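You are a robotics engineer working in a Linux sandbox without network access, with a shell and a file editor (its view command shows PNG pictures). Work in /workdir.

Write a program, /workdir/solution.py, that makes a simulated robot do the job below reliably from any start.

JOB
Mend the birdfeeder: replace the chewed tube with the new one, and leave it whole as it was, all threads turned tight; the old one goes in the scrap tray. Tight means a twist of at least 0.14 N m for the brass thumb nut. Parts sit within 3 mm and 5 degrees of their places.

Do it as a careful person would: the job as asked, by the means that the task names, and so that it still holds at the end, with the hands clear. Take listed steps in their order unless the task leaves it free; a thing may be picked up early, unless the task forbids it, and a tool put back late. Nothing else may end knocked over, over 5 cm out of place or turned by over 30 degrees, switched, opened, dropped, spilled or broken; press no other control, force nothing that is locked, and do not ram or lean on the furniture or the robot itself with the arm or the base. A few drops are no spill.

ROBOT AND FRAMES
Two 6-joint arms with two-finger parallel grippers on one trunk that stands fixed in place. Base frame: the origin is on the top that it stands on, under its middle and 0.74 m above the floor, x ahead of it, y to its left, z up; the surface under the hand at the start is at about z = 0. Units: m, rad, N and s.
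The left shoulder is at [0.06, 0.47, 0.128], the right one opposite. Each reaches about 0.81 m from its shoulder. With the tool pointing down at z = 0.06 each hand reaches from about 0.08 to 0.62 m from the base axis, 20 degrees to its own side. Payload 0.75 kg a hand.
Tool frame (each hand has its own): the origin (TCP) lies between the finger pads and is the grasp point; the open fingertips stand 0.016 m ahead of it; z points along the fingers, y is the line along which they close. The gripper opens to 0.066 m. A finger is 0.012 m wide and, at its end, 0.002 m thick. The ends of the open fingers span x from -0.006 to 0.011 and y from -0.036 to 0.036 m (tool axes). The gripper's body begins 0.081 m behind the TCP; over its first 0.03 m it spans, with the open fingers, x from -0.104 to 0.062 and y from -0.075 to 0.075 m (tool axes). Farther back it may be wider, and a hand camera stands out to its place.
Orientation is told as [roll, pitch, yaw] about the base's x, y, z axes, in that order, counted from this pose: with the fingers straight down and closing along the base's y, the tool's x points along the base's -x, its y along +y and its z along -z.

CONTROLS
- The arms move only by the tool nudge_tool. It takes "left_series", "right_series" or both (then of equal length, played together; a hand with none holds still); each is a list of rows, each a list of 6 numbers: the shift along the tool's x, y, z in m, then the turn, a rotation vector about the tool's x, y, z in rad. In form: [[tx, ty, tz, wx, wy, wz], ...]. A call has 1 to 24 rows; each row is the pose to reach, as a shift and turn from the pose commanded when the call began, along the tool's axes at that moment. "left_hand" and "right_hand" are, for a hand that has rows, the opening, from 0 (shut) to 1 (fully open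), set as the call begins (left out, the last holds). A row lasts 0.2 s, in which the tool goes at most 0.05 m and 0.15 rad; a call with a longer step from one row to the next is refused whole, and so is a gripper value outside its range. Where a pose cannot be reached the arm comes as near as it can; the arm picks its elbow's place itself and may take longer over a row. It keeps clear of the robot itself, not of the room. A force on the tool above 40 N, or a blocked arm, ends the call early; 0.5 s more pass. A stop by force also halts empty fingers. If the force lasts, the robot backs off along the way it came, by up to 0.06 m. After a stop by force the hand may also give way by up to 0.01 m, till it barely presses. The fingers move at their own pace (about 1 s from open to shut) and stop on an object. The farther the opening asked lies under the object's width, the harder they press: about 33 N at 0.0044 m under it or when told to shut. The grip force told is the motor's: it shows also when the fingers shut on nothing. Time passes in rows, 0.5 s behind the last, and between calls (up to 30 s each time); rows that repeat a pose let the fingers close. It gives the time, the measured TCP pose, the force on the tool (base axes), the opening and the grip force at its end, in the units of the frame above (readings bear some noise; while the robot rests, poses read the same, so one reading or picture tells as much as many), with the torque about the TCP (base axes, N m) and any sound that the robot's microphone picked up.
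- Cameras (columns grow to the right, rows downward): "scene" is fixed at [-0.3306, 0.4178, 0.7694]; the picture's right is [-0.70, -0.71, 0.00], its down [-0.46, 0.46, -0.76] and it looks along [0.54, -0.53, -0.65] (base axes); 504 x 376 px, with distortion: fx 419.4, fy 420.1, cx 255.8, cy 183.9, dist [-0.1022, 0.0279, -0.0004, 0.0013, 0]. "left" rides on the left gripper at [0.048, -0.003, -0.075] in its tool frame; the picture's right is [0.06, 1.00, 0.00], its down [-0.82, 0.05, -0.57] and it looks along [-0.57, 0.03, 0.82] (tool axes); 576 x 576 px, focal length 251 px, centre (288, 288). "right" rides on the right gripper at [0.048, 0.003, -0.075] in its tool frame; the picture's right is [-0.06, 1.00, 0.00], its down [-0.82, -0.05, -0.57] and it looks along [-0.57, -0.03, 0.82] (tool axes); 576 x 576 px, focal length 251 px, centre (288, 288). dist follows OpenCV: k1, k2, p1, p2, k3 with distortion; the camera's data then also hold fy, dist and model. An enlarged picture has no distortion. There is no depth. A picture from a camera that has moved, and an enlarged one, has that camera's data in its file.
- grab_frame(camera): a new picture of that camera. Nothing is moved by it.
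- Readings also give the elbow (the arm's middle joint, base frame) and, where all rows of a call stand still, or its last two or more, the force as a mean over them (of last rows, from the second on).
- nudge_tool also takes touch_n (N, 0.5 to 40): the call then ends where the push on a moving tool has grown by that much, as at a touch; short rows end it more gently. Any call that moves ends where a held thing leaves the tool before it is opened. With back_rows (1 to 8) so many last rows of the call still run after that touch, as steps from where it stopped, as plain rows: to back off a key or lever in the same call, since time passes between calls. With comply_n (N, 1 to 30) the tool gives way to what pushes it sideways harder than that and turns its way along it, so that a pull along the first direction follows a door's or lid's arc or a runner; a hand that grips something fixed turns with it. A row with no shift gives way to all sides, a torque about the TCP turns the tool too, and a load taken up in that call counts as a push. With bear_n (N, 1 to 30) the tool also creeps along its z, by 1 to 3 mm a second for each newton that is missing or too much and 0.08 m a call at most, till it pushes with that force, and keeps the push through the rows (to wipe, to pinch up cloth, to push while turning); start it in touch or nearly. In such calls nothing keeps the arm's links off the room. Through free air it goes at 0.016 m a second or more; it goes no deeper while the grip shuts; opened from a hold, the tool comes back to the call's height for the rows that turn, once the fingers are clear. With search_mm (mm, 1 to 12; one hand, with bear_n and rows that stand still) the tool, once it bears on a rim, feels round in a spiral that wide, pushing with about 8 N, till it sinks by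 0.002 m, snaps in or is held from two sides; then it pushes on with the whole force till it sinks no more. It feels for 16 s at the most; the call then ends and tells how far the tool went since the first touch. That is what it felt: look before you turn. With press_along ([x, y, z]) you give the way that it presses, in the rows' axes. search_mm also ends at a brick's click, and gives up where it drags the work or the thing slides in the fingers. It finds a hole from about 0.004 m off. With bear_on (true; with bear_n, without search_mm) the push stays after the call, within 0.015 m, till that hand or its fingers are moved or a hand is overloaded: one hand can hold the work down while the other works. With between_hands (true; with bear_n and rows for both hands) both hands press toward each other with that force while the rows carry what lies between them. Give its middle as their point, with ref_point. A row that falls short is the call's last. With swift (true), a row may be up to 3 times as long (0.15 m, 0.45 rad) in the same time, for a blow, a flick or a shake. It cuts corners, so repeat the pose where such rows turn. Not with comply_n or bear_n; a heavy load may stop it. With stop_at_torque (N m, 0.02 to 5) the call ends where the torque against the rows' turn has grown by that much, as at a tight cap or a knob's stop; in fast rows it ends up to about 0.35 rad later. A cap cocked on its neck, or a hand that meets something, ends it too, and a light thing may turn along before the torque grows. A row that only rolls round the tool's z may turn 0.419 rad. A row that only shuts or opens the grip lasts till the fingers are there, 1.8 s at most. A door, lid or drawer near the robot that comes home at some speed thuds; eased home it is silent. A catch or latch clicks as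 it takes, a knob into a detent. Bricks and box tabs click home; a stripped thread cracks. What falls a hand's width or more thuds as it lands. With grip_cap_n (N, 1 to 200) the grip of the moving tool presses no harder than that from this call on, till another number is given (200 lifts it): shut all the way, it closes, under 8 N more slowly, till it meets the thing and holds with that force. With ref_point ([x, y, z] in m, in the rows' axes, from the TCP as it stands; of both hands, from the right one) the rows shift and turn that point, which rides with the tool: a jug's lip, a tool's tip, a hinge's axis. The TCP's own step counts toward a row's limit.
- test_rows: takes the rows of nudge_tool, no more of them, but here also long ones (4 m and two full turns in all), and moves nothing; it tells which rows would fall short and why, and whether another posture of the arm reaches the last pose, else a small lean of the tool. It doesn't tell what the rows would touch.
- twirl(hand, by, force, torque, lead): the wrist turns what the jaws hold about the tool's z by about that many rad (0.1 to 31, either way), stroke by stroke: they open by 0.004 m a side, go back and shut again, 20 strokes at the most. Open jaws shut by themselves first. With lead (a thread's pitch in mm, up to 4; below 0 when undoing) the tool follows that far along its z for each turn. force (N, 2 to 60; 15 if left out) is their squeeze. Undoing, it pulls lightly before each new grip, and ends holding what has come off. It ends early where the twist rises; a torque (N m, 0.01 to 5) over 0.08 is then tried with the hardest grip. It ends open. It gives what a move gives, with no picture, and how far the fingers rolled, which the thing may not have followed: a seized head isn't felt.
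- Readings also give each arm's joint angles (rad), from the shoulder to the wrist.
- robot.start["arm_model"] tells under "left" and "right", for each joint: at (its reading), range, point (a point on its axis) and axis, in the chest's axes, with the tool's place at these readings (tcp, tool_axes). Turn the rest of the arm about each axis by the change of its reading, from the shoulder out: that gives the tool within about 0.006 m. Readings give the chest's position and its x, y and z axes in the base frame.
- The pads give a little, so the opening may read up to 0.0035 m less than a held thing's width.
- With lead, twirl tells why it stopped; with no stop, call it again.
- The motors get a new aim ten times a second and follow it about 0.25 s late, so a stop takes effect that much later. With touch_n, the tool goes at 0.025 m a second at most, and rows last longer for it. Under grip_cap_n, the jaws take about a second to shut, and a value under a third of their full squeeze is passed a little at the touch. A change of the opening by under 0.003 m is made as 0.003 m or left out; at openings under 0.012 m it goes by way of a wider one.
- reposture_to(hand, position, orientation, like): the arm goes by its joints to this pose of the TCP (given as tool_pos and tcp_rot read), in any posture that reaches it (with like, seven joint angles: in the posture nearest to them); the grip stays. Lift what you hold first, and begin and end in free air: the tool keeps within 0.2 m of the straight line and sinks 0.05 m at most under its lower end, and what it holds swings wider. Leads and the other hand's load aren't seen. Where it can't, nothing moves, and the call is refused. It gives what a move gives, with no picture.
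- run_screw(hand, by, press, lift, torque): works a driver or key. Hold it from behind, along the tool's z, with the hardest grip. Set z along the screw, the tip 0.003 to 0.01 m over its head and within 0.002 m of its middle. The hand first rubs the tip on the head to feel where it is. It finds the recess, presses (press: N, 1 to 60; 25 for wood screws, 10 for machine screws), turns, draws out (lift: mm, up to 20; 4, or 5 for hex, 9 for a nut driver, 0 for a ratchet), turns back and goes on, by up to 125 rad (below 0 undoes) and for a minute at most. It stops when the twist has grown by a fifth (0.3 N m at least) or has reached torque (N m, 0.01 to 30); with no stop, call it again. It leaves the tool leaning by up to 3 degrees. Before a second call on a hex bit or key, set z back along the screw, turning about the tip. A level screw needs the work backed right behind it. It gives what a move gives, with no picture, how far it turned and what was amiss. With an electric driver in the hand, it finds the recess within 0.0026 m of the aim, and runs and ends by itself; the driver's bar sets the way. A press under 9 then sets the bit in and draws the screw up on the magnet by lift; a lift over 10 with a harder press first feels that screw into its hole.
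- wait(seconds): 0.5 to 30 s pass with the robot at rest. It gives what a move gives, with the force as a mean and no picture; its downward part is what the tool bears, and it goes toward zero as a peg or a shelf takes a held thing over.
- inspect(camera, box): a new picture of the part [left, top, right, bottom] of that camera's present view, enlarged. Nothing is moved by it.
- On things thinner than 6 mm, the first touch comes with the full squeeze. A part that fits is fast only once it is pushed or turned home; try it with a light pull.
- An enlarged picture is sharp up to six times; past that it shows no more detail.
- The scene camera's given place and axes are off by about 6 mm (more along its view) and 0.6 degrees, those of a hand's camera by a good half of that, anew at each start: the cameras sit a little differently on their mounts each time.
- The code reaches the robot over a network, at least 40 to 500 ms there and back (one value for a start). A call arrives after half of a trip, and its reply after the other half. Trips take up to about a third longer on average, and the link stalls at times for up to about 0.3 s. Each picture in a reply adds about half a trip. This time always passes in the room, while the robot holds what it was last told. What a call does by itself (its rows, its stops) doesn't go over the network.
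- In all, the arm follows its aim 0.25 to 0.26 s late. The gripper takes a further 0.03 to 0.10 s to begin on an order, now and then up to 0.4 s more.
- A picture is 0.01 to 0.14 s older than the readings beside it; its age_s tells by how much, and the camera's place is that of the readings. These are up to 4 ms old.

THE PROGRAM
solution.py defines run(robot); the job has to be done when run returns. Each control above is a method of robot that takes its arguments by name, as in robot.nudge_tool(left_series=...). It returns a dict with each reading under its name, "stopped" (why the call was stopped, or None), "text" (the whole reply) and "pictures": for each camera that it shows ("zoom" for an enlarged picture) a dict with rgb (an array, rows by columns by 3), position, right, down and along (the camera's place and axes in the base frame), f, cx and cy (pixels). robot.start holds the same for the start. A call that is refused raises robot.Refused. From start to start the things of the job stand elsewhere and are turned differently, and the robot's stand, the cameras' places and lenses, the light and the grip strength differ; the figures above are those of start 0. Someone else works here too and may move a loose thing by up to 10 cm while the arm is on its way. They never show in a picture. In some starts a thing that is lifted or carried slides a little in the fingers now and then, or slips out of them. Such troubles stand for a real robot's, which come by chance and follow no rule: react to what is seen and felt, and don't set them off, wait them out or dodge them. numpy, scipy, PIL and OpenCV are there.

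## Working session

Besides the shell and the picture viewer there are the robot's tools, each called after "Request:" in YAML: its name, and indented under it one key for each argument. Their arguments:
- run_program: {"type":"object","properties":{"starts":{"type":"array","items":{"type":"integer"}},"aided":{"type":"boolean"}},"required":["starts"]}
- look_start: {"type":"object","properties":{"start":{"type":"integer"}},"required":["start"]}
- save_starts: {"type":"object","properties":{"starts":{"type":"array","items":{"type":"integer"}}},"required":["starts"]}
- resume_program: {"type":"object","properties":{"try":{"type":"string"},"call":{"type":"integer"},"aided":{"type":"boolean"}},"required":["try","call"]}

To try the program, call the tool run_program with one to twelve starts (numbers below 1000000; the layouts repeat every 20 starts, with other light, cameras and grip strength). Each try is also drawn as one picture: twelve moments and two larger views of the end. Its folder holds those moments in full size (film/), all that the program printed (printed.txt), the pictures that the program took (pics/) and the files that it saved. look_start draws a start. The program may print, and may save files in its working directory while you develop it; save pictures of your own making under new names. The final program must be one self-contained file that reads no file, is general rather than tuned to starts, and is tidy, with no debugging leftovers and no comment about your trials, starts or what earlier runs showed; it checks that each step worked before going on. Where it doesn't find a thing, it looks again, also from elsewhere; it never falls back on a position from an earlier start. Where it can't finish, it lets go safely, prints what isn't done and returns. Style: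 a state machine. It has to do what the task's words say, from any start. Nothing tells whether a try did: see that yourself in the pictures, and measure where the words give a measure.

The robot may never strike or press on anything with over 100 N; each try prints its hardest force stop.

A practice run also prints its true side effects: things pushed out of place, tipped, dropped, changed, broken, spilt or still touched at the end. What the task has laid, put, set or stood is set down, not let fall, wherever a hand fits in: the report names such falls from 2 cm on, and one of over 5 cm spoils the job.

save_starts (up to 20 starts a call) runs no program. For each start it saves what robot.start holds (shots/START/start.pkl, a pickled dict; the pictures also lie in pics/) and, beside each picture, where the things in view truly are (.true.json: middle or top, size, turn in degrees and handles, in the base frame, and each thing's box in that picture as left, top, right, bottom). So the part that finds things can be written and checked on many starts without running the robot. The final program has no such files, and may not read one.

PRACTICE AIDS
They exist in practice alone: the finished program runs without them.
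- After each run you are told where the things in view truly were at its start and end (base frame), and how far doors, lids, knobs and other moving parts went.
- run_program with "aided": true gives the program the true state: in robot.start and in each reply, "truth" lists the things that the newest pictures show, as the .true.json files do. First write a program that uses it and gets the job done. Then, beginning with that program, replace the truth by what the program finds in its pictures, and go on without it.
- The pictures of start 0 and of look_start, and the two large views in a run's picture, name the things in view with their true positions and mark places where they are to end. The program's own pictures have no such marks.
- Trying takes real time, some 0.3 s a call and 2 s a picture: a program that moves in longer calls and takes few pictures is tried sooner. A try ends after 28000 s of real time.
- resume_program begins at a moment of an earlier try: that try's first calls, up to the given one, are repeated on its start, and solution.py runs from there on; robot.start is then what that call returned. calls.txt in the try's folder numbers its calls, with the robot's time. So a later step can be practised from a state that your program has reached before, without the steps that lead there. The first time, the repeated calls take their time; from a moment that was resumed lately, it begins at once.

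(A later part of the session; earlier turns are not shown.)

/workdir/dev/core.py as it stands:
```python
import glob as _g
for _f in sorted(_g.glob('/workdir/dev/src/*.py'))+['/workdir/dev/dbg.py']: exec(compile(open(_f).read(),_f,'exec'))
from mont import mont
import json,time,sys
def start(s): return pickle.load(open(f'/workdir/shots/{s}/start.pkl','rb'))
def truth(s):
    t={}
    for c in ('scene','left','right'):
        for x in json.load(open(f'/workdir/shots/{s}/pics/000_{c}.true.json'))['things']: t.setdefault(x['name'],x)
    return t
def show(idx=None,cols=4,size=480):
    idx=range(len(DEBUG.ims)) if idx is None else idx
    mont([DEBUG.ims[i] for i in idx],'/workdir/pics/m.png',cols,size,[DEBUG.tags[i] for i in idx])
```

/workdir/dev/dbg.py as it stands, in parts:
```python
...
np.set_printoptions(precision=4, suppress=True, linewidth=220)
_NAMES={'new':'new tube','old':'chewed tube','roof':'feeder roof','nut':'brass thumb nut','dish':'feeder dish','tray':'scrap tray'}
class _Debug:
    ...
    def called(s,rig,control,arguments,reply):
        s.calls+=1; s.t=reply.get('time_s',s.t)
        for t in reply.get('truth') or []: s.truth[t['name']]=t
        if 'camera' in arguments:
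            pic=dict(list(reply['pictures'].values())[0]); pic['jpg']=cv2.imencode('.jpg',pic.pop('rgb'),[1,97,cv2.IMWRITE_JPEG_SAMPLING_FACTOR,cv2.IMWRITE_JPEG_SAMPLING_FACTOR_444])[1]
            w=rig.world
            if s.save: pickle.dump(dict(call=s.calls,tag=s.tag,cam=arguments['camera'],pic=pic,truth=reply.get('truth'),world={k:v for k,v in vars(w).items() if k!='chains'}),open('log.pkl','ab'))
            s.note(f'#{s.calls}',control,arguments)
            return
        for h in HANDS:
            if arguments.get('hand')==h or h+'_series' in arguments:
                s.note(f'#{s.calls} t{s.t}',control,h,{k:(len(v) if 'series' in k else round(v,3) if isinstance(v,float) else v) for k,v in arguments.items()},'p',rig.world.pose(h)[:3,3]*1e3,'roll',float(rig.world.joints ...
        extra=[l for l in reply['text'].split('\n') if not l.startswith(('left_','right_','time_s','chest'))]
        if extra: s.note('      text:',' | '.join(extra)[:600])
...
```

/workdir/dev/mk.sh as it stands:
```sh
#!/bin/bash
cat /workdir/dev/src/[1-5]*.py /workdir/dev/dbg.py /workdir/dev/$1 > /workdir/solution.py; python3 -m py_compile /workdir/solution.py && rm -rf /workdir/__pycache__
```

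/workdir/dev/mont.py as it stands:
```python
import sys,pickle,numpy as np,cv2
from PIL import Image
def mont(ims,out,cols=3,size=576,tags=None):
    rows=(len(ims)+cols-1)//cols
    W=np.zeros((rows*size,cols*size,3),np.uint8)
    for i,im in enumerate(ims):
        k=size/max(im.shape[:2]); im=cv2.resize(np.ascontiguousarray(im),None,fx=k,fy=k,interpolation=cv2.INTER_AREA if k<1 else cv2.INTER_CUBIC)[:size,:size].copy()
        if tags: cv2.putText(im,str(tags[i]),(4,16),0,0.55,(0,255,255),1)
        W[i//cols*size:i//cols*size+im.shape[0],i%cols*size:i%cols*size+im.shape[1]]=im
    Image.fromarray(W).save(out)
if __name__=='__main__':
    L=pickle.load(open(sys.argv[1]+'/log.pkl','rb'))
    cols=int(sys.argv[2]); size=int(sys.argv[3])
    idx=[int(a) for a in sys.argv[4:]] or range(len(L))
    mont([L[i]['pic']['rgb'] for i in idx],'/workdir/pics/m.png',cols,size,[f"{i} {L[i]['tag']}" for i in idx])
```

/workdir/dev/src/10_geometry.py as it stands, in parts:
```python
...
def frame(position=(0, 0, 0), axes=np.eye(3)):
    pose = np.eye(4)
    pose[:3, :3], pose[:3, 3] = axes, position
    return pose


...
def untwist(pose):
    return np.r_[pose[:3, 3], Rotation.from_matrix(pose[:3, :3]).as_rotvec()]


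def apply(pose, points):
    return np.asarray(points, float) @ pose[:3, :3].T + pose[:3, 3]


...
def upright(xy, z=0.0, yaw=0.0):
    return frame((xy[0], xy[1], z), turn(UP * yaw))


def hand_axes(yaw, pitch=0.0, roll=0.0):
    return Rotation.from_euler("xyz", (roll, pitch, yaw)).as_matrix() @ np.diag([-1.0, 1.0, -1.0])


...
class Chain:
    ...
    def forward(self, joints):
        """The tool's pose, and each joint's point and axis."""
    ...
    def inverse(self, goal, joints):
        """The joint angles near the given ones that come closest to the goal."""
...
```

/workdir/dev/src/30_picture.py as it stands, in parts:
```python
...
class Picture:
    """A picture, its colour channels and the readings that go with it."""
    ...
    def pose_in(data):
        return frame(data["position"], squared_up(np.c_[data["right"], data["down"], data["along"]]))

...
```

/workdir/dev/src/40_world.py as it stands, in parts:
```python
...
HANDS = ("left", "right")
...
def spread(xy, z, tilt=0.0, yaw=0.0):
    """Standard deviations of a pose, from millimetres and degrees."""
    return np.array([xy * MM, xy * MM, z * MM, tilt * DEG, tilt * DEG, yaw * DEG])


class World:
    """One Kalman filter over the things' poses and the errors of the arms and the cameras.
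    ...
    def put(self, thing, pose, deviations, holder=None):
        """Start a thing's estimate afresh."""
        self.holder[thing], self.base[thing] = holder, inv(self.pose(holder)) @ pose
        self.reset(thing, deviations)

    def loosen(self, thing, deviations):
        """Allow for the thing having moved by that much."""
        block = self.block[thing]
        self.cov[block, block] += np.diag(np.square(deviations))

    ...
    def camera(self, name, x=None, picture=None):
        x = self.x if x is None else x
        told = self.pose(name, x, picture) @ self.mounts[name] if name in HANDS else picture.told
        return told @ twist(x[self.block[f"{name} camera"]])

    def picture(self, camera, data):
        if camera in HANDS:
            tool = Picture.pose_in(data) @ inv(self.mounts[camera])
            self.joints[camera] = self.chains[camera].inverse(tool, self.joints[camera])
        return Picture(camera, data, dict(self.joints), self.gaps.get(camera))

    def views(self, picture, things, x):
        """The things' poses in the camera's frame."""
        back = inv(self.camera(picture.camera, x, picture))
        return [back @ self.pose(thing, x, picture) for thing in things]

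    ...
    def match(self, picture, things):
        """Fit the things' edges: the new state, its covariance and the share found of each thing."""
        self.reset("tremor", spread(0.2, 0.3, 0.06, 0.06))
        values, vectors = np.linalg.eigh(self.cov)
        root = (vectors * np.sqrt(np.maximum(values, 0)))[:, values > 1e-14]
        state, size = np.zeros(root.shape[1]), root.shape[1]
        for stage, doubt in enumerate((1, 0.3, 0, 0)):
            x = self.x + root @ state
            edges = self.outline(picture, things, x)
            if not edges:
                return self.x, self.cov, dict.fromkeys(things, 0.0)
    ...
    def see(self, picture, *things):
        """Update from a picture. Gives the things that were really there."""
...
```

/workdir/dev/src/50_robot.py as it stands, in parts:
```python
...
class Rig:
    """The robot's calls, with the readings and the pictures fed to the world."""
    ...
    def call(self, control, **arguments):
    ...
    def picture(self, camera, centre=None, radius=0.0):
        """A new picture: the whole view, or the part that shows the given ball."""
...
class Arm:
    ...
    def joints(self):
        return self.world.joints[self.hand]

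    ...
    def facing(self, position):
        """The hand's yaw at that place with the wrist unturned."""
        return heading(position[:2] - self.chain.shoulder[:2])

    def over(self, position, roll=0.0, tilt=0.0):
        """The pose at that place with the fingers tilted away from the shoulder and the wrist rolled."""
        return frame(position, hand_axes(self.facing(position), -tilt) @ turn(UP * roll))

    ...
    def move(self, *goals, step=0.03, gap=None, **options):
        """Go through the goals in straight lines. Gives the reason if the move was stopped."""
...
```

```bash
cd /workdir; cut -c1-210 runs/006_start0/notes.txt | head -64; cat > dev/m.py <<'E'
# m.py run cols size [f|p] idx...   (f: fit overlays, p: raw pictures by call number)
import sys,glob,pickle,cv2
from mont import mont
def log(run):
    f=open(run+'/log.pkl','rb'); L=[]
    while True:
        try: l=pickle.load(f)
        except EOFError: return L
        l['pic']['rgb']=cv2.imdecode(l['pic']['jpg'],1); L.append(l)
if __name__=='__main__':
    run=glob.glob('/workdir/runs/'+sys.argv[1].replace('_','_start'))[0]; idx=[]
    for a in sys.argv[5:]: idx+=list(range(int(a.split(':')[0]),int(a.split(':')[-1])+1))
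    if sys.argv[4]=='f':
        fs=sorted(glob.glob(run+'/fit*.jpg')); ims=[cv2.imread(fs[i])[...,::-1] for i in idx or range(len(fs)) if i<len(fs)]; tags=None
    else:
        L=[l for l in log(run) if not idx or l['call'] in idx]; ims=[l['pic']['rgb'] for l in L]; tags=[f"#{l['call']} {l['cam']} {l['tag']}" for l in L]
    mont(ims,'/workdir/pics/m.png',int(sys.argv[2]),int(sys.argv[3]),tags)
E
python3 dev/m.py 006_0 4 380 p
```

```text
#1 t3.0 nudge_tool right {'right_series': 11} p [ 200.1 -250.7  248.6] roll -0.007 F [-2.9, -5.3, -4.3] T [-0.22, 0.05, -0.01] gap 65.9 0.100 
      text: right joints allow a turn about the tool's z of: [2.967, -2.967]
#2 t6.5 nudge_tool left {'left_series': 13} p [152.2 170.  278.6] roll -0.004 F [2.9, -6.5, 4.1] T [0.19, 0.03, 0.03] gap 65.9 0.000 
      text: left joints allow a turn about the tool's z of: [2.967, -2.967]
#3 t8.6 nudge_tool left {'grip_cap_n': 200, 'left_series': 4, 'left_hand': 0.606} p [151.7 170.2 278.4] roll -0.008 F [1.8, -7.4, 3.5] T [0.12, -0.03, 0.07] gap 40.0 0.100 
      text: left joints allow a turn about the tool's z of: [2.967, -2.967]
#4 inspect {'camera': 'left', 'box': [171, 160, 408, 397]}
   match left 0 #4  left:0.71
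#5 inspect {'camera': 'left', 'box': [154, 200, 340, 385]}
   match left 1 #5  dish:0.86 roof:0.95 nut:0.92
#6 t11.9 nudge_tool left {'left_series': 5} p [149.1  69.6 248.1] roll 0.001 F [-1.8, 7.9, -4.6] T [-0.11, -0.09, 0.0] gap 40.0 0.100 
      text: left joints allow a turn about the tool's z of: [2.967, -2.967]
#7 inspect {'camera': 'left', 'box': [139, 70, 420, 351]}
   match left 2 #7  dish:0.77 roof:0.89 nut:0.84
   miss [-37.1  -5.8  17.9   1.8  -3.6  29.8]
#8 t14.1 nudge_tool left {'left_series': 3} p [152.5  32.4 231.4] roll -0.015 F [-1.8, 9.3, -5.0] T [-0.02, -0.06, 0.02] gap 40.0 0.200 
      text: left joints allow a turn about the tool's z of: [2.967, -2.967]
   miss [ 0.1 -1.6  1.4 -1.6  1.2  6.2]
#9 t15.5 nudge_tool left {'left_series': 2} p [150.9  31.5 229.4] roll -0.022 F [1.5, -1.1, 2.6] T [0.07, 0.04, 0.0] gap 40.0 0.000 
      text: left joints allow a turn about the tool's z of: [2.967, -2.967]
   miss [ 0.7  0.2 -0.7 -0.6 -2.  -5.8]
#10 t16.8 nudge_tool left {'left_series': 2} p [150.5  33.6 232.4] roll -0.015 F [2.6, -11.0, 4.4] T [0.16, 0.06, -0.05] gap 40.0 0.100 
      text: left joints allow a turn about the tool's z of: [2.967, -2.967]
   miss [-1.5  0.2  2.3  2.4  4.3  1.2]
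#11 t18.0 nudge_tool left {'left_series': 2} p [151.1  32.1 229. ] roll -0.017 F [-3.3, 10.1, -4.7] T [-0.2, -0.09, 0.02] gap 40.0 0.100 
      text: left joints allow a turn about the tool's z of: [2.967, -2.967]
   miss [ 0.1 -0.1 -1.1 -2.5 -5.8  1.3]
#12 t19.3 nudge_tool left {'left_series': 2} p [150.8  32.6 229.6] roll -0.020 F [2.3, -10.9, 2.7] T [0.09, 0.01, 0.01] gap 40.0 0.100 
      text: left joints allow a turn about the tool's z of: [2.967, -2.967]
#13 inspect {'camera': 'left', 'box': [154, 43, 437, 327]}
   match left 3 #13  dish:0.62 roof:0.87 nut:0.78
   miss [-0.1  0.7 24.6 -1.1  1.3 -2.6]
#14 t21.3 nudge_tool left {'left_series': 2} p [151.8  33.1 204.4] roll -0.018 F [1.4, -10.5, 2.9] T [0.17, 0.01, 0.01] gap 40.0 0.000 
      text: left joints allow a turn about the tool's z of: [2.967, -2.967]
   miss [-1.1 -1.1 -0.7  6.7 -0.3 -0.7]
#15 t22.6 nudge_tool left {'left_series': 2} p [149.8  30.6 204.1] roll -0.017 F [-2.0, 9.4, -4.2] T [-0.13, -0.1, 0.0] gap 40.0 0.000 
      text: left joints allow a turn about the tool's z of: [2.967, -2.967]
   miss [ 0.9  1.4 -1.  -8.3 -3.6  0.3]
#16 t23.9 nudge_tool left {'left_series': 2} p [150.8  31.7 206.2] roll -0.016 F [2.8, -11.3, 4.3] T [0.17, 0.07, -0.06] gap 40.0 0.000 
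      text: left joints allow a turn about the tool's z of: [2.967, -2.967]
   miss [ 0.1  0.2  1.1  5.6  4.7 -1.7]
#17 t25.3 nudge_tool left {'left_series': 2} p [150.1  31.3 203.9] roll -0.016 F [-2.6, 8.2, -3.8] T [-0.08, -0.08, 0.02] gap 40.0 0.100 
      text: left joints allow a turn about the tool's z of: [2.967, -2.967]
   miss [ 0.3  1.  -1.2  0.8 -5.4 -1.5]
#18 t26.5 nudge_tool left {'left_series': 2} p [151.1  32.3 206.4] roll -0.017 F [1.6, -9.9, 2.1] T [0.14, -0.03, -0.03] gap 40.0 0.100 
      text: left joints allow a turn about the tool's z of: [2.967, -2.967]
#19 inspect {'camera': 'left', 'box': [135, 29, 464, 357]}
   match left 4 #19  dish:0.44 roof:0.87 nut:0.76
   match left 5 #19  roof:0.87 nut:0.76
   miss [-0.1  0.2 22.5 -2.1  7.7  2.3]
#20 t28.7 nudge_tool left {'left_series': 2} p [151.   32.3 183.1] roll -0.016 F [1.0, -1.1, 3.7] T [0.15, 0.11, 0.0] gap 40.0 0.000 
      text: left joints allow a turn about the tool's z of: [2.967, -2.967]
   miss [-0.5 -0.2 -1.1 -2.6 -0.7  3.4]
#21 t30.1 nudge_tool left {'left_series': 2} p [151.3  31.9 184.3] roll -0.019 F [-1.8, 9.1, -4.0] T [-0.2, 0.04, 0.04] gap 40.0 0.000 
      text: left joints allow a turn about the tool's z of: [2.967, -2.967]
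   miss [-0.  -0.4  0.2  0.5 -7.8 -0. ]
#22 t31.4 nudge_tool left {'left_series': 2} p [151.1  31.8 185. ] roll -0.020 F [2.4, -10.0, 2.0] T [0.18, 0.09, -0.01] gap 40.0 0.000 
      text: left joints allow a turn about the tool's z of: [2.967, -2.967]
   miss [ 0.  -0.2  0.9  2.3 -0.8 -2.2]
#23 t32.6 nudge_tool left {'left_series': 2} p [150.9  31.8 185.7] roll -0.016 F [2.2, -10.2, 2.5] T [0.19, -0.04, -0.02] gap 40.0 0.000 
      text: left joints allow a turn about the tool's z of: [2.967, -2.967]
   miss [ 0.   0.   1.6  4.3  4.4 -0.4]
#24 t33.9 nudge_tool left {'left_series': 2} p [150.5  33.  180.1] roll -0.018 F [-0.9, 4.9, -0.4] T [-0.15, -0.04, 0.0] gap 40.0 0.000 
      text: left joints allow a turn about the tool's z of: [2.967, -2.967]
```

View /workdir/pics/m.png

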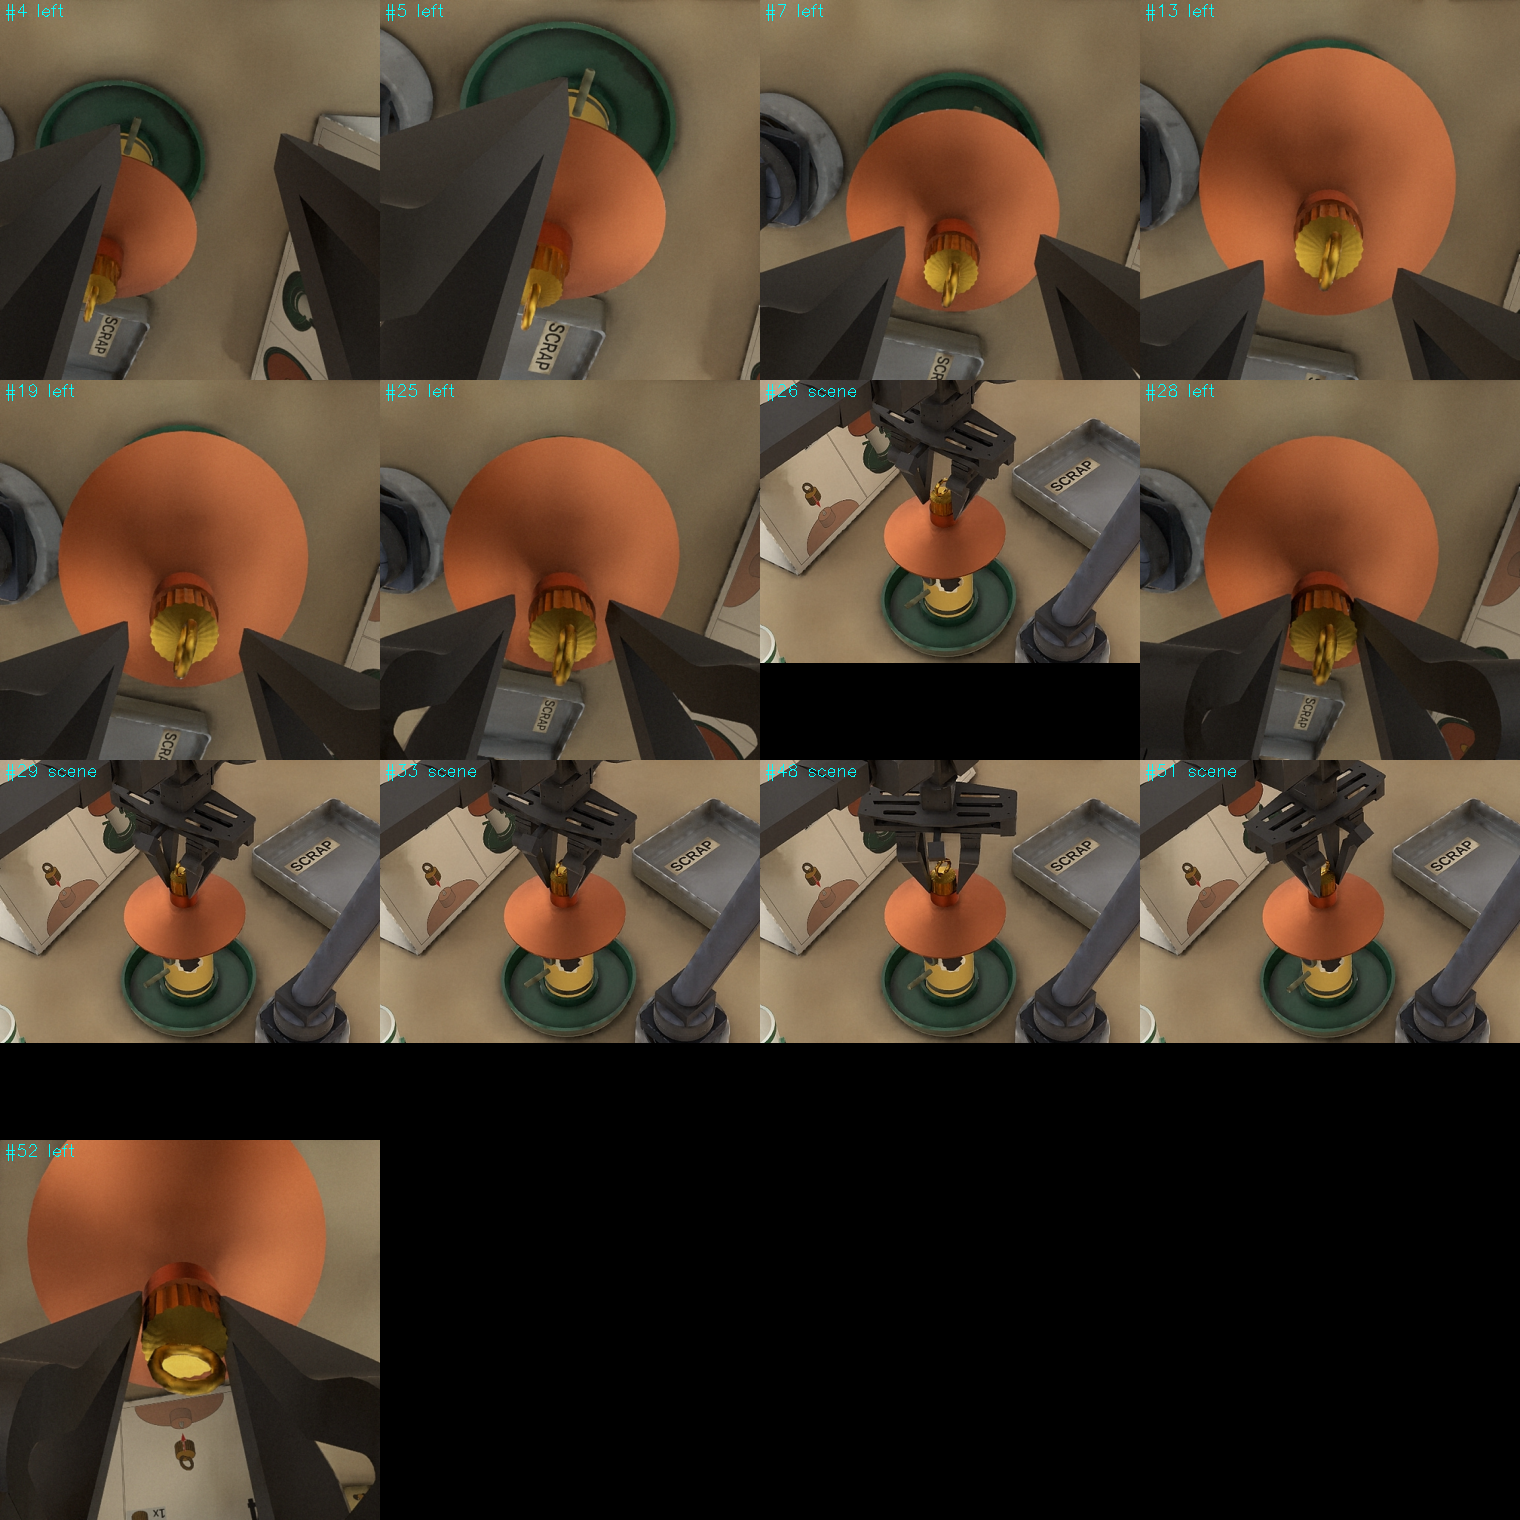

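```bash
cd /workdir/dev; sed -i "s/not l.startswith(('left_','right_','time_s','chest'))/not l.startswith(('left','right','time_s','chest'))/" dbg.py; cat > t3.py <<'E'
from core import *
for s in (0,1):
  L=pickle.load(open(f'../runs/004_start{s}/log.pkl','rb')); st=start(s); w=World(st)
  for h in HANDS:
    c=w.chains[h]; A=[];B=[];C=[]
    for l in L:
        if l['cam']!=h: continue
        r=l['read']; qj=np.array(r[h+'_joint angles'])[c.live]
        qc=c.inverse(Picture.pose_in(l['pic'])@inv(w.mounts[h]),qj)
        P=frame(r[h+'_tool_pos'],hand_axes(*r[h+'_tcp_rot'][::-1])); qp=c.inverse(P,qj)
        A.append(qj-qc);B.append(qp-qc);C.append(qc)
    print(s,h,'joint-cam',(np.mean(A,0)*1e3).round(1),(np.std(A,0)*1e3).round(1),'pose-cam',(np.mean(B,0)*1e3).round(1),(np.std(B,0)*1e3).round(1))
    print((np.array(C[:4])*1e3).round(2))
print({k:v for k,v in L[0]['pic'].items() if k!='rgb'}); print(st['arm_model']['left'])
E
python3 t3.py; cat e3.py | head -30
```

```text
0 left joint-cam [-0.9  0.6 -0.4 -0.4  1.4 -1. ] [0.9 1.1 1.6 0.7 1.3 1.2] pose-cam [-1.   1.1 -0.4 -0.1  1.4 -1.4] [0.6 1.3 1.6 0.7 1.4 1.2]
[[ 628.99 -372.18 1712.46    3.17 1807.35   29.51]
 [ 624.68 -373.09 1713.2     5.25 1807.29   27.46]
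 [ 625.54 -373.79 1712.75    5.81 1810.48   28.44]
 [ 625.76 -374.86 1713.8     5.81 1807.47   29.24]]
0 right joint-cam [ 3.8  3.8 -7.2 -2.7  3.2  5. ] [1.5 4.6 6.8 4.1 4.5 4.5] pose-cam [ 3.6  3.2 -6.3 -2.5  2.9  4.8] [1.4 4.3 6.  2.8 4.1 3.5]
[[ 644.27 -375.83 1710.54   -9.19 1812.82   41.5 ]
 [ 643.9  -376.   1711.25   -9.07 1811.55   41.46]
 [ 643.46 -376.15 1711.95   -8.85 1810.3    41.45]
 [ 643.05 -375.86 1711.35   -8.66 1810.52   41.39]]
1 left joint-cam [ 2.7 -1.   1.  -2.9  0.2  2.7] [1.6 0.9 1.5 2.1 0.8 2.7] pose-cam [ 2.3 -0.6  0.5 -2.7  0.2  2.3] [1.8 1.1 1.6 2.5 1.2 3.1]
[[ 632.61 -364.96 1704.67    3.39 1811.15   36.6 ]
 [ 630.71 -368.31 1706.39    4.13 1810.66   27.59]
 [ 634.45 -368.57 1705.4    -1.33 1811.38   29.47]
 [ 634.72 -369.33 1706.85   -0.56 1809.4    29.51]]
1 right joint-cam [ 1.2 -6.7 10.1 -1.2 -1.3  2. ] [ 1.1  9.9 20.8  1.7 10.8  1.7] pose-cam [ 1.4 -5.9  8.8 -1.7 -0.7  2.3] [ 0.9  7.8 16.4  2.3  8.5  3. ]
[[ 642.8  -369.58 1702.63   -6.83 1808.6    41.1 ]
 [ 642.73 -369.52 1702.23   -6.77 1808.91   41.26]
 [ 642.4  -369.18 1702.38   -6.69 1808.86   41.1 ]
 [ 642.32 -369.09 1701.97   -6.63 1809.24   41.28]]
{'position': array([0.2113, 0.3521, 0.3734]), 'right': array([ 0.5116,  0.8592, -0.0012]), 'down': array([ 0.7084, -0.421 ,  0.5665]), 'along': array([ 0.4862, -0.2906, -0.8241]), 'f': 656.8, 'cx': 282.8, 'cy': 308.9, 'age_s': 0.025}
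{'at': [0.65048, -0.08919, 0.00017, 1.3905, -0.00035, 1.85075, 0.64926], 'range': [[-3.05433, 3.05433], [-1.81514, 1.22173], [0.0, 0.0], [0.03491, 3.10669], [-3.05433, 3.05433], [-1.8326, 2.19911], [-3.05433, 3.05433]], 'point': [[0.06, 0.47, -0.048], [0.06, 0.47, 0.0], [0.06, 0.47, 0.0], [0.0859, 0.4503, 0.3041], [0.2393, 0.3335, 0.3574], [0.3161, 0.2752, 0.384], [0.3152, 0.2759, 0.2793]], 'axis': [[0.0, 0.0, -1.0], [0.6055, 0.7958, 0.0], [0.0, 0.0, 0.0], [0.6055, 0.7958, 0.0], [-0.7671, 0.5837, -0.2663], [0.6054, 0.7959, 0.0003], [0.0081, -0.0066, 0.9999]], 'slides': [False, False, False, False, False, False, False], 'tcp': [0.3145, 0.2765, 0.1843], 'tool_axes': [[-1.0, 0.0003, 0.0073], [0.0003, 1.0, 0.0066], [-0.0073, 0.0066, -1.0]]}
def run(robot):
    b=B(robot); rng=np.random.default_rng(2); out=[]
    t0=time.time()
    b.go('right',[0.25,-0.33,0.3],rpy2R([0,0,.6])); b.go('left',[0.25,0.33,0.3],rpy2R([0,0,-.6]))
    for h,s in(('left',1),('right',-1)):
        K=Kin(robot.start['arm_model'][h])
        for p,pit in (((.2,.25*s,.22),0),((.15,.12*s,.28),0),((.15,.03*s,.275),0),((.15,.12*s,.26),-.5)):
            o=b.call('reposture_to',hand=h,position=list(p),orientation=[0,pit,-1.3*s],like=b.last[h+'_joint angles']); b.cmd[h]=(np.array(p),rpy2R([0,pit,-1.3*s]))
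            if pit: print(o['text'][-200:]); b.show(h)
            q0=K.ik(T_(*b.cmd[h]),np.array(b.last[h+'_joint angles'])[J])
            out.append((h,'rep',T_(*b.cmd[h]),{k:v for k,v in o.items() if k not in('pictures','truth')}))
            d=np.zeros(6)
            for i in range(16):
                d=rng.uniform(-1,1,6)*[.02,.05,.05,.03,.03,.03] if i%4==0 else d+rng.uniform(-1,1,6)*[.005,.015,.012,.008,.008,.008]
                T=K.fk(q0+d)[0]
                o=b.go(h,T[:3,3],T[:3,:3],step=.012)
                out.append((h,'go',T,{k:v for k,v in o.items() if k not in('pictures','truth')}))
                if i%4==0:
                    o=b.call('wait',seconds=1); out.append((h,'wait',T,{k:v for k,v in o.items() if k not in('pictures','truth')}))
        b.go(h,[0.25,s*0.33,0.3],rpy2R([0,0,-.6*s]))
    print(b.r.test_rows(right_series=[[0,.5,0,0,0,0],[0,0,-.4,0,0,0]]))
    pickle.dump(out,open('out.pkl','wb')); print('real',time.time()-t0)
```

```bash
cd /workdir/dev; cat > t4.py <<'E'
from core import *
for h in HANDS:
    A=[];B=[];Z=[];J=[]
    for s in range(20):
        st=start(s); w=World(st); c=w.chains[h]
        P=frame(st[h+'_tool_pos'],hand_axes(*st[h+'_tcp_rot'][::-1]))
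        if s==0: M0=w.mounts[h]
        A.append(untwist(w.mounts[h]@inv(M0))); B.append(untwist(inv(c.tool)@P))
        T,p,a=c.forward(np.zeros(6)); Z.append(np.r_[T[:3,3],p[1],p[2],p[4],T[:3,2],T[:3,1],a[5]]); J.append(np.array(st[h+'_joint angles'])[c.live]-c.rest)
    print(h,'mount',(np.mean(A,0)*1e3).round(2),(np.std(A,0)*1e3).round(2),'\n tool-read',(np.std(B,0)*1e3).round(2),'joint',(np.std(J,0)*1e3).round(2)); print((np.mean(Z,0)*1e3).round(1),'\n',(np.std(Z,0)*1e3).round(2))
for s in (0,1):
  L=pickle.load(open(f'../runs/004_start{s}/log.pkl','rb')); st=start(s); w=World(st)
  for h in HANDS:
    c=w.chains[h]; A=[];B=[];C=[]
    for l in L[:38 if s else 60]:
        if l['cam']!=h: continue
        r=l['read']; Tj=c.forward(np.array(r[h+'_joint angles'])[c.live])[0]; Tc=Picture.pose_in(l['pic'])@inv(w.mounts[h]); P=frame(r[h+'_tool_pos'],hand_axes(*r[h+'_tcp_rot'][::-1]))
        A.append(untwist(inv(Tc)@Tj));B.append(untwist(inv(Tc)@P));C.append(untwist(inv(P)@Tj))
    for n,X in(('j-c',A),('p-c',B),('j-p',C)): print(s,h,n,(np.mean(X,0)*1e3).round(1),(np.std(X,0)*1e3).round(1))
E
python3 t4.py
```

```text
left mount [-0.43  0.09 -0.12 -0.7  -0.57 -1.06] [0.35 0.29 0.17 0.79 1.06 1.07] 
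 tool-read [0.12 0.16 0.13 0.35 0.62 0.5 ] joint [0.41 0.51 0.51 0.54 0.57 0.42]
[  119.5   470.    927.8    60.    470.    128.    119.6   470.    428.    119.6   470.    728.     -0.8     0.   1000.      0.8  1000.     -0.     -0.     -0.  -1000. ] 
 [0.12 0.09 0.1  0.08 0.09 0.07 0.09 0.1  0.08 0.1  0.1  0.09 0.07 0.06 0.   0.11 0.   0.06 0.07 0.06 0.  ]
right mount [ 1.42 -0.01  0.05 -0.76 -0.61 -1.09] [0.97 1.04 0.13 0.86 1.11 1.04] 
 tool-read [0.1  0.16 0.12 0.71 0.63 0.52] joint [0.55 0.67 0.62 0.58 0.47 0.61]
[ 119.5 -470.   927.8   60.  -470.   128.   119.6 -470.   428.   119.6 -470.   728.    -0.8   -0.  1000.    -0.8 1000.     0.     0.    -0.  1000. ] 
 [0.11 0.1  0.1  0.08 0.09 0.07 0.09 0.1  0.07 0.1  0.09 0.09 0.09 0.06 0.   0.11 0.   0.06 0.09 0.06 0.  ]
0 left j-c [ 0.2  0.4  0.1 -0.3  1.8  0. ] [0.3 0.3 0.2 0.8 1.2 1.3]
0 left p-c [ 0.1  0.3  0.3 -0.   2.   0.4] [0.3 0.2 0.2 0.7 1.3 1.1]
0 left j-p [ 0.1  0.1 -0.2 -0.3 -0.3 -0.4] [0.2 0.3 0.3 0.7 1.3 1. ]
0 right j-c [-1.1  1.1 -0.2  1.2 -0.1  0. ] [0.6 0.4 0.6 0.8 1.7 0.8]
0 right p-c [-1.   1.  -0.2  1.3 -0.1  0.4] [0.6 0.4 0.6 0.9 1.5 0.6]
0 right j-p [-0.   0.1  0.  -0.1 -0.1 -0.4] [0.3 0.3 0.3 1.1 0.9 0.9]
1 left j-c [ 0.3 -0.3 -0.  -2.4  0.5  0. ] [0.2 0.3 0.3 0.8 1.2 0.9]
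1 left p-c [ 0.2 -0.3 -0.1 -2.3  0.5  0.1] [0.2 0.2 0.2 1.  1.  0.6]
1 left j-p [ 0.1 -0.1  0.  -0.1  0.  -0.1] [0.2 0.3 0.3 0.9 1.3 1.1]
1 right j-c [ 1.2  0.2 -0.   0.7  1.5  0.6] [0.4 0.2 0.3 0.4 1.8 1. ]
1 right p-c [ 1.2  0.3 -0.   0.9  2.2  0.5] [0.5 0.1 0.2 0.4 1.2 0.6]
1 right j-p [ 0.1 -0.1 -0.  -0.2 -0.7  0. ] [0.2 0.2 0.2 0.4 1.  1. ]
```

```bash
cd /workdir/dev; cat > t5.py <<'E'
from core import *
import core
from scipy.optimize import least_squares
for s,h in ((0,'left'),(0,'right'),(1,'left')):
    L=[l for l in pickle.load(open(f'../runs/004_start{s}/log.pkl','rb')) if l['cam']==h and l['tag']=='cal']
    st=start(s); w=World(st); T=truth(s); F=np.array(T['feeder roof']['centre'][:2]); c=w.chains[h]
    w.put('dish',upright(F),spread(0,0)); w.put('old',upright(F,.006),spread(0,0),'dish'); w.put('roof',upright(F,.119),spread(0,0),'dish'); w.put('nut',upright(F,.165),spread(0,0),'dish')
    V=[]
    for l in L:
        w.joints[h]=np.array(l['read'][h+'_joint angles'])[c.live]; pic=w.picture(h,l['pic'])
        w.loosen(h+' camera',spread(2,2,.5,.5)); w.see(pic,'dish','roof','nut'); v=w.views(pic,['dish'],w.x)[0]; V.append(apply(v,[[0,0,.128],[0,0,.18]]))
    for mode in 'cjpm':
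        Q=[]
        for l in L:
            r=l['read']; qj=np.array(r[h+'_joint angles'])[c.live]; qp=c.inverse(frame(r[h+'_tool_pos'],hand_axes(*r[h+'_tcp_rot'][::-1])),qj)
            Q.append({'j':qj,'c':c.inverse(Picture.pose_in(l['pic'])@inv(w.mounts[h]),qj),'p':qp,'m':(qj+qp)/2}[mode])
        def res(v):
            x=w.x*0; x[w.block[h+' joints']]=v[:6]*.02; x[w.block[h+' sag']]=v[6:12]*.02; x[w.block[h+' camera']]=v[12:18]*.004; out=[]
            for q,p in zip(Q,V):
                w.joints[h]=q; out.append(apply(inv(w.camera(h,x)),[[*F,.128],[*F,.18]])-p)
            return np.r_[np.ravel(out)/3e-4,v]
        r=least_squares(res,np.zeros(18)); print(s,h,mode,(r.fun[:-18].reshape(-1,6).std(0)*.3).round(2))
E
python3 t5.py; grep -n "miss\|^#" ../runs/006_start2/notes.txt | cut -c1-150 | sed -n 8,44p | sed "s/nudge_tool left {'left_series'://"
```

```text
0 left c [0.13 0.16 0.17 0.15 0.17 0.16]
0 left j [0.33 0.34 0.3  0.33 0.3  0.29]
0 left p [0.2  0.22 0.26 0.21 0.19 0.28]
0 left m [0.22 0.23 0.26 0.24 0.21 0.26]
0 right c [0.12 0.26 0.24 0.14 0.25 0.25]
0 right j [0.42 0.34 0.35 0.41 0.28 0.38]
0 right p [0.33 0.25 0.32 0.33 0.22 0.35]
0 right m [0.33 0.26 0.3  0.33 0.21 0.33]
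1 left c [0.18 0.14 0.16 0.21 0.12 0.16]
1 left j [0.37 0.36 0.23 0.35 0.34 0.24]
1 left p [0.16 0.2  0.22 0.18 0.18 0.23]
1 left m [0.21 0.23 0.21 0.21 0.22 0.21]
15:   miss [-40.4 -10.4  18.2   1.2  -6.8  29.2]
16:#8 t11.5  3} p [149.4  28.  229.5] roll -0.019 F [-1.7, 10.8, -5.9] T [0.02, 0.01, 0.03] gap 40.0 0.100 
18:   miss [-0.5 -0.4 -0.7 -1.7 -5.9  0.1]
19:#9 t12.5  2} p [148.6  28.  232.1] roll -0.017 F [2.0, -9.4, 2.9] T [0.13, 0.08, -0.01] gap 40.0 0.000 
21:   miss [-0.7  0.4  1.9  0.1  3.   0.2]
22:#10 t13.5  2} p [150.   26.5 229.1] roll -0.018 F [0.1, -1.8, 3.8] T [0.19, 0.04, 0.0] gap 40.0 0.100 
24:   miss [ 1.1 -0.7 -1.   6.1  3.1 -0.5]
25:#11 t14.5  2} p [148.9  28.9 230.2] roll -0.018 F [-0.4, -0.2, -5.5] T [-0.21, -0.08, 0.03] gap 40.0 0.000 
27:   miss [-1.5 -0.1  0.  -3.8 -5.   1.2]
28:#12 t15.6  2} p [149.   26.4 229.6] roll -0.021 F [-2.0, 11.0, -4.8] T [0.09, 0.07, 0.01] gap 40.0 0.100 
30:#13 inspect {'camera': 'left', 'box': [142, 28, 438, 323]}
33:   miss [ 1.2  0.7 24.4 -0.1  0.5 -2.9]
34:#14 t17.0  2} p [149.3  27.6 207. ] roll -0.015 F [1.5, -12.1, 4.6] T [0.19, 0.06, -0.03] gap 40.0 0.000 
36:   miss [-0.2 -0.2  1.8  0.8  3.1  3.6]
37:#15 t18.0  2} p [148.9  27.5 202.9] roll -0.024 F [-0.5, 3.2, 0.2] T [-0.13, -0.01, 0.01] gap 40.0 0.100 
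39:   miss [-0.2  0.2 -2.3 -1.1  0.4 -4.9]
40:#16 t19.0  2} p [149.1  27.4 205.8] roll -0.018 F [-2.5, 11.1, -4.7] T [-0.19, 0.01, -0.02] gap 40.0 0.100 
42:   miss [-0.1  0.   0.5  0.9 -3.8  0.4]
43:#17 t20.0  2} p [149.   27.2 206.6] roll -0.018 F [1.5, -12.3, 3.0] T [0.18, -0.01, 0.01] gap 40.0 0.000 
45:   miss [ 0.1  0.2  1.4 -1.2  3.2  0.7]
46:#18 t21.0  2} p [150.   27.3 204.7] roll -0.020 F [-0.4, -0.7, 3.8] T [0.07, 0.03, 0.01] gap 40.0 0.000 
48:#19 inspect {'camera': 'left', 'box': [114, 13, 460, 359]}
51:   miss [ 0.5 -0.6 20.2  0.   1.6  1.9]
52:#20 t22.4  2} p [149.8  28.2 186.1] roll -0.021 F [2.1, -11.6, 2.7] T [0.17, 0.0, 0.04] gap 40.0 0.000 
54:   miss [-0.9 -0.9  1.8  0.9 -2.3 -0.4]
55:#21 t23.4  2} p [148.8  27.3 181.9] roll -0.018 F [-0.2, 0.2, 2.9] T [0.21, 0.02, 0.01] gap 40.0 0.100 
57:   miss [-0.2  0.3 -2.4 -0.1 -3.5  1.1]
58:#22 t24.4  2} p [148.7  27.2 185.8] roll -0.017 F [-0.6, 0.8, -5.7] T [-0.16, -0.1, 0.06] gap 40.0 0.100 
60:   miss [-0.1  0.4  1.5 -2.3  5.5  2.1]
61:#23 t25.4  2} p [149.7  27.8 184.7] roll -0.017 F [-1.7, 6.8, -1.6] T [-0.04, 0.03, 0.0] gap 40.0 0.100 
63:   miss [-0.5 -0.7  0.4  4.9 -1.4  1.8]
64:#24 t26.4  2} p [149.   25.3 183. ] roll -0.026 F [-1.4, 5.0, -0.5] T [0.15, 0.0, 0.04] gap 40.0 0.100 
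66:#25 inspect {'camera': 'left', 'box': [82, 0, 505, 423]}
69:#26 inspect {'camera': 'scene', 'box': [198, 96, 317, 215]}
71:#27 t28.8 nudge_tool left {'grip_cap_n': 200, 'left_series': 4, 'left_hand': 0.0} p [149.4  25.1 183. ] roll -0.025 F [-3.0, 7.8, -0.9] T [-0.09, -
74:#28 inspect {'camera': 'left', 'box': [80, 0, 504, 425]}
77:#29 inspect {'camera': 'scene', 'box': [198, 96, 317, 215]}
```

```bash
cd /workdir/dev; cat > t6.py <<'E'
from core import *
for s in (0,2,3):
  O=pickle.load(open(f'../runs/005_start{s}/out.pkl','rb')); w=World(start(s))
  for h in HANDS:
    c=w.chains[h]; E=[];TT=[];G=[]
    for hh,k,T,r in O:
        if hh!=h: continue
        qj=np.array(r[h+'_joint angles'])[c.live]; q=c.inverse(frame(r[h+'_tool_pos'],hand_axes(*r[h+'_tcp_rot'][::-1])),qj); qc=c.inverse(T,qj)
        P,p,a=c.forward(q)
        if norm(apply(T,(0,0,-.2))-c.shoulder)>.58: continue
        tau=np.c_[np.cross(a,P[:3,3]-p),a]@np.r_[r[h+'_force'],r[h+'_ft_torque']]
        E.append(q-qc);TT.append(tau);G.append([1,norm((p[4]-p[1])[:2])-.35])
    E=np.array(E)*1e3;TT=np.array(TT);G=np.array(G); out=''
    for j in range(6):
        A=np.c_[TT[:,j],G]; ok=np.ones(len(A),bool)
        for it in range(4):
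            k=np.linalg.lstsq(A[ok],E[ok,j],rcond=None)[0]; r=E[:,j]-A@k; ok=abs(r)<3*r[ok].std()
        out+=f' | {k[0]:.2f} {k[1]:.1f} {k[2]:.0f} sd{r[ok].std():.1f} t{np.percentile(TT[:,j],5):.2f}..{np.percentile(TT[:,j],95):.2f}'
    print(s,h[0],out)
E
python3 t6.py
```

```text
0 l  | 5.99 -0.4 8 sd2.7 t-0.31..0.34 | 5.46 14.4 53 sd11.8 t-1.01..1.56 | 2.96 6.0 -12 sd3.7 t-2.29..2.38 | 6.93 0.7 -6 sd2.7 t-0.19..0.20 | 1.23 0.3 11 sd4.6 t-1.56..1.45 | 73.56 0.2 9 sd3.5 t-0.04..0.05
0 r  | 5.18 -0.1 -1 sd2.6 t-0.31..0.35 | 6.00 15.6 24 sd12.7 t-1.27..1.40 | 3.90 6.2 1 sd4.2 t-2.48..2.32 | 9.86 0.8 -3 sd2.7 t-0.24..0.18 | -0.81 1.1 -21 sd4.9 t-1.57..1.18 | 49.71 -0.9 -4 sd3.7 t-0.04..0.05
2 l  | 4.25 -0.1 1 sd2.6 t-0.30..0.36 | 4.57 15.0 58 sd12.0 t-1.08..1.73 | 3.61 5.5 -16 sd3.4 t-2.51..2.66 | 5.79 -0.4 1 sd2.7 t-0.15..0.18 | 1.83 0.9 11 sd3.6 t-1.64..1.58 | 35.98 0.2 3 sd3.8 t-0.04..0.04
2 r  | 5.54 -0.1 -5 sd2.3 t-0.32..0.45 | 6.82 15.4 21 sd12.2 t-1.10..1.45 | 3.29 6.0 3 sd4.2 t-2.41..2.40 | 9.88 0.3 7 sd3.6 t-0.20..0.27 | 0.31 1.0 -21 sd3.9 t-1.50..1.33 | 34.57 0.4 -10 sd3.6 t-0.05..0.04
3 l  | 1.49 -1.0 4 sd3.2 t-0.34..0.35 | 5.55 16.3 63 sd11.8 t-0.89..1.37 | 2.96 6.0 -6 sd5.0 t-2.47..2.31 | 12.38 0.3 2 sd3.2 t-0.19..0.19 | 2.05 1.5 13 sd4.1 t-1.70..1.41 | 48.84 -0.4 5 sd4.6 t-0.05..0.06
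3 r  | 1.45 -0.2 -3 sd2.4 t-0.38..0.36 | 4.03 14.7 13 sd11.9 t-0.96..1.62 | 3.82 7.0 2 sd3.8 t-2.38..2.53 | 8.54 1.3 8 sd3.1 t-0.18..0.17 | -0.43 0.4 -7 sd4.6 t-1.53..1.57 | 38.72 0.2 -10 sd3.8 t-0.05..0.04
```

```bash
cd /workdir/dev; python3 - <<'E'
s=open('src/40_world.py').read()
a=s.index("        if camera in HANDS:\n            tool = Picture"); b=s.index("        return Picture(camera, data")
s=s[:a]+s[b:]
s=s.replace('spread(0.2, 0.3, 0.06, 0.06)','spread(0.3, 0.35, 0.08, 0.08)')
open('src/40_world.py','w').write(s)
E
cat > e5.py <<'E'


def run(robot):
    rig=Rig(robot); w=rig.world; out=[]
    N,T=rig.arms['left'],rig.arms['right']; c=N.chain
    T.move(T.over(np.array([.2,-.25,.25]))); N.move(N.over(np.array([.2,.25,.28])))
    P=N.over(np.array([.27,.10,.19]))
    rig.call('reposture_to',hand='left',position=list(P[:3,3]),orientation=[0,0,float(N.facing(P[:3,3]))],like=rig.readings['left_joint angles'])
    q0=c.inverse(P,N.joints); st=[np.zeros(6)]
    W=np.array([4.1,41,14.8,3.9,7.1,6.1])*1e-3
    def go(d,n,hold,tag):
        B=inv(c.forward(q0+st[0])[0])
        rows=[untwist(B@c.forward(q0+st[0]+(d-st[0])*min(1,(i+1)/n))[0]).tolist() for i in range(n+hold)]
        rig.call('nudge_tool',left_series=rows); st[0]=d; out.append((tag,d,N.joints-q0))
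    A=(W/2+.008)*[1,1,-1,1,1,1]
    go(-2*A,3,1,'init'); go(A,3,1,'init')
    for u in list(np.linspace(1,-1,17)[1:])+list(np.linspace(-1,1,17)[1:]): go(A*u,1,1,'loop')
    for extra in (.003,.02):
      for n,hold in((1,1),(3,1),(8,1),(3,8)):
        A=(W/2+extra/2)*[1,1,-1,1,1,1]
        for k in range(6): go(A*(-1)**(k+1),n,hold,(extra,n,hold))
    pickle.dump(out,open('out.pkl','wb'))
E
./mk.sh e5.py
```

```text
(no output)
```

Request:
run_program:
  starts: [0,2]
  aided: true

```text
start 0: the program ran to its end; ended at 159 s after 85 calls; force stops 0; side effects: none; picture: runs/007_start0/film.png
truly, at the start (base frame, m): new tube middle [0.173, 0.26, 0.06], turned -116.0 degrees; feeder roof middle [0.15, 0.03, 0.142], turned -90.0 degrees; brass thumb nut middle [0.15, 0.03, 0.184], turned -90.0 degrees; chewed tube middle [0.15, 0.03, 0.066], turned -90.0 degrees; scrap top [0.15, -0.24, 0.004], turned -90.0 degrees; bird seed carton middle [0.53, 0.4, 0.095], turned -78.0 degrees; feeder dish middle [0.15, 0.03, 0.086], turned -90.0 degrees; feeder leaflet middle [0.462, -0.042, 0.133], turned -73.0 degrees; scrap tray middle [0.15, -0.24, 0.02], turned -90.0 degrees
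truly, at the end (base frame, m): new tube middle [0.173, 0.26, 0.06], turned -116.0 degrees; feeder roof middle [0.15, 0.03, 0.142], turned -90.0 degrees; brass thumb nut middle [0.15, 0.03, 0.184], turned -90.0 degrees; chewed tube middle [0.15, 0.03, 0.066], turned -90.0 degrees; scrap top [0.15, -0.24, 0.004], turned -90.0 degrees; feeder dish middle [0.15, 0.03, 0.086], turned -90.0 degrees; scrap tray middle [0.15, -0.24, 0.02], turned -90.0 degrees; feeder leaflet middle [0.462, -0.042, 0.133], turned -73.0 degrees; bird seed carton middle [0.53, 0.4, 0.095], turned -78.0 degrees

start 2: the program ran to its end; ended at 133 s after 85 calls; force stops 0; side effects: none; picture: runs/007_start2/film.png
truly, at the start (base frame, m): new tube middle [0.132, 0.183, 0.06], turned -172.0 degrees; feeder roof middle [0.15, 0.03, 0.142], turned -90.0 degrees; brass thumb nut middle [0.15, 0.03, 0.184], turned -90.0 degrees; chewed tube middle [0.15, 0.03, 0.066], turned -90.0 degrees; scrap top [0.15, -0.24, 0.004], turned -90.0 degrees; feeder leaflet middle [0.469, 0.068, 0.133], turned -81.0 degrees; feeder dish middle [0.15, 0.03, 0.086], turned -90.0 degrees; scrap tray middle [0.15, -0.24, 0.02], turned -90.0 degrees; bird seed carton middle [0.53, 0.4, 0.095], turned -78.0 degrees
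truly, at the end (base frame, m): new tube middle [0.132, 0.183, 0.06], turned -172.0 degrees; feeder roof middle [0.15, 0.03, 0.142], turned -90.0 degrees; brass thumb nut middle [0.15, 0.03, 0.184], turned -90.0 degrees; chewed tube middle [0.15, 0.03, 0.066], turned -90.0 degrees; scrap top [0.15, -0.24, 0.004], turned -90.0 degrees; feeder dish middle [0.15, 0.03, 0.086], turned -90.0 degrees; feeder leaflet middle [0.469, 0.068, 0.133], turned -81.0 degrees; scrap tray middle [0.15, -0.24, 0.02], turned -90.0 degrees; bird seed carton middle [0.53, 0.4, 0.095], turned -78.0 degrees
```

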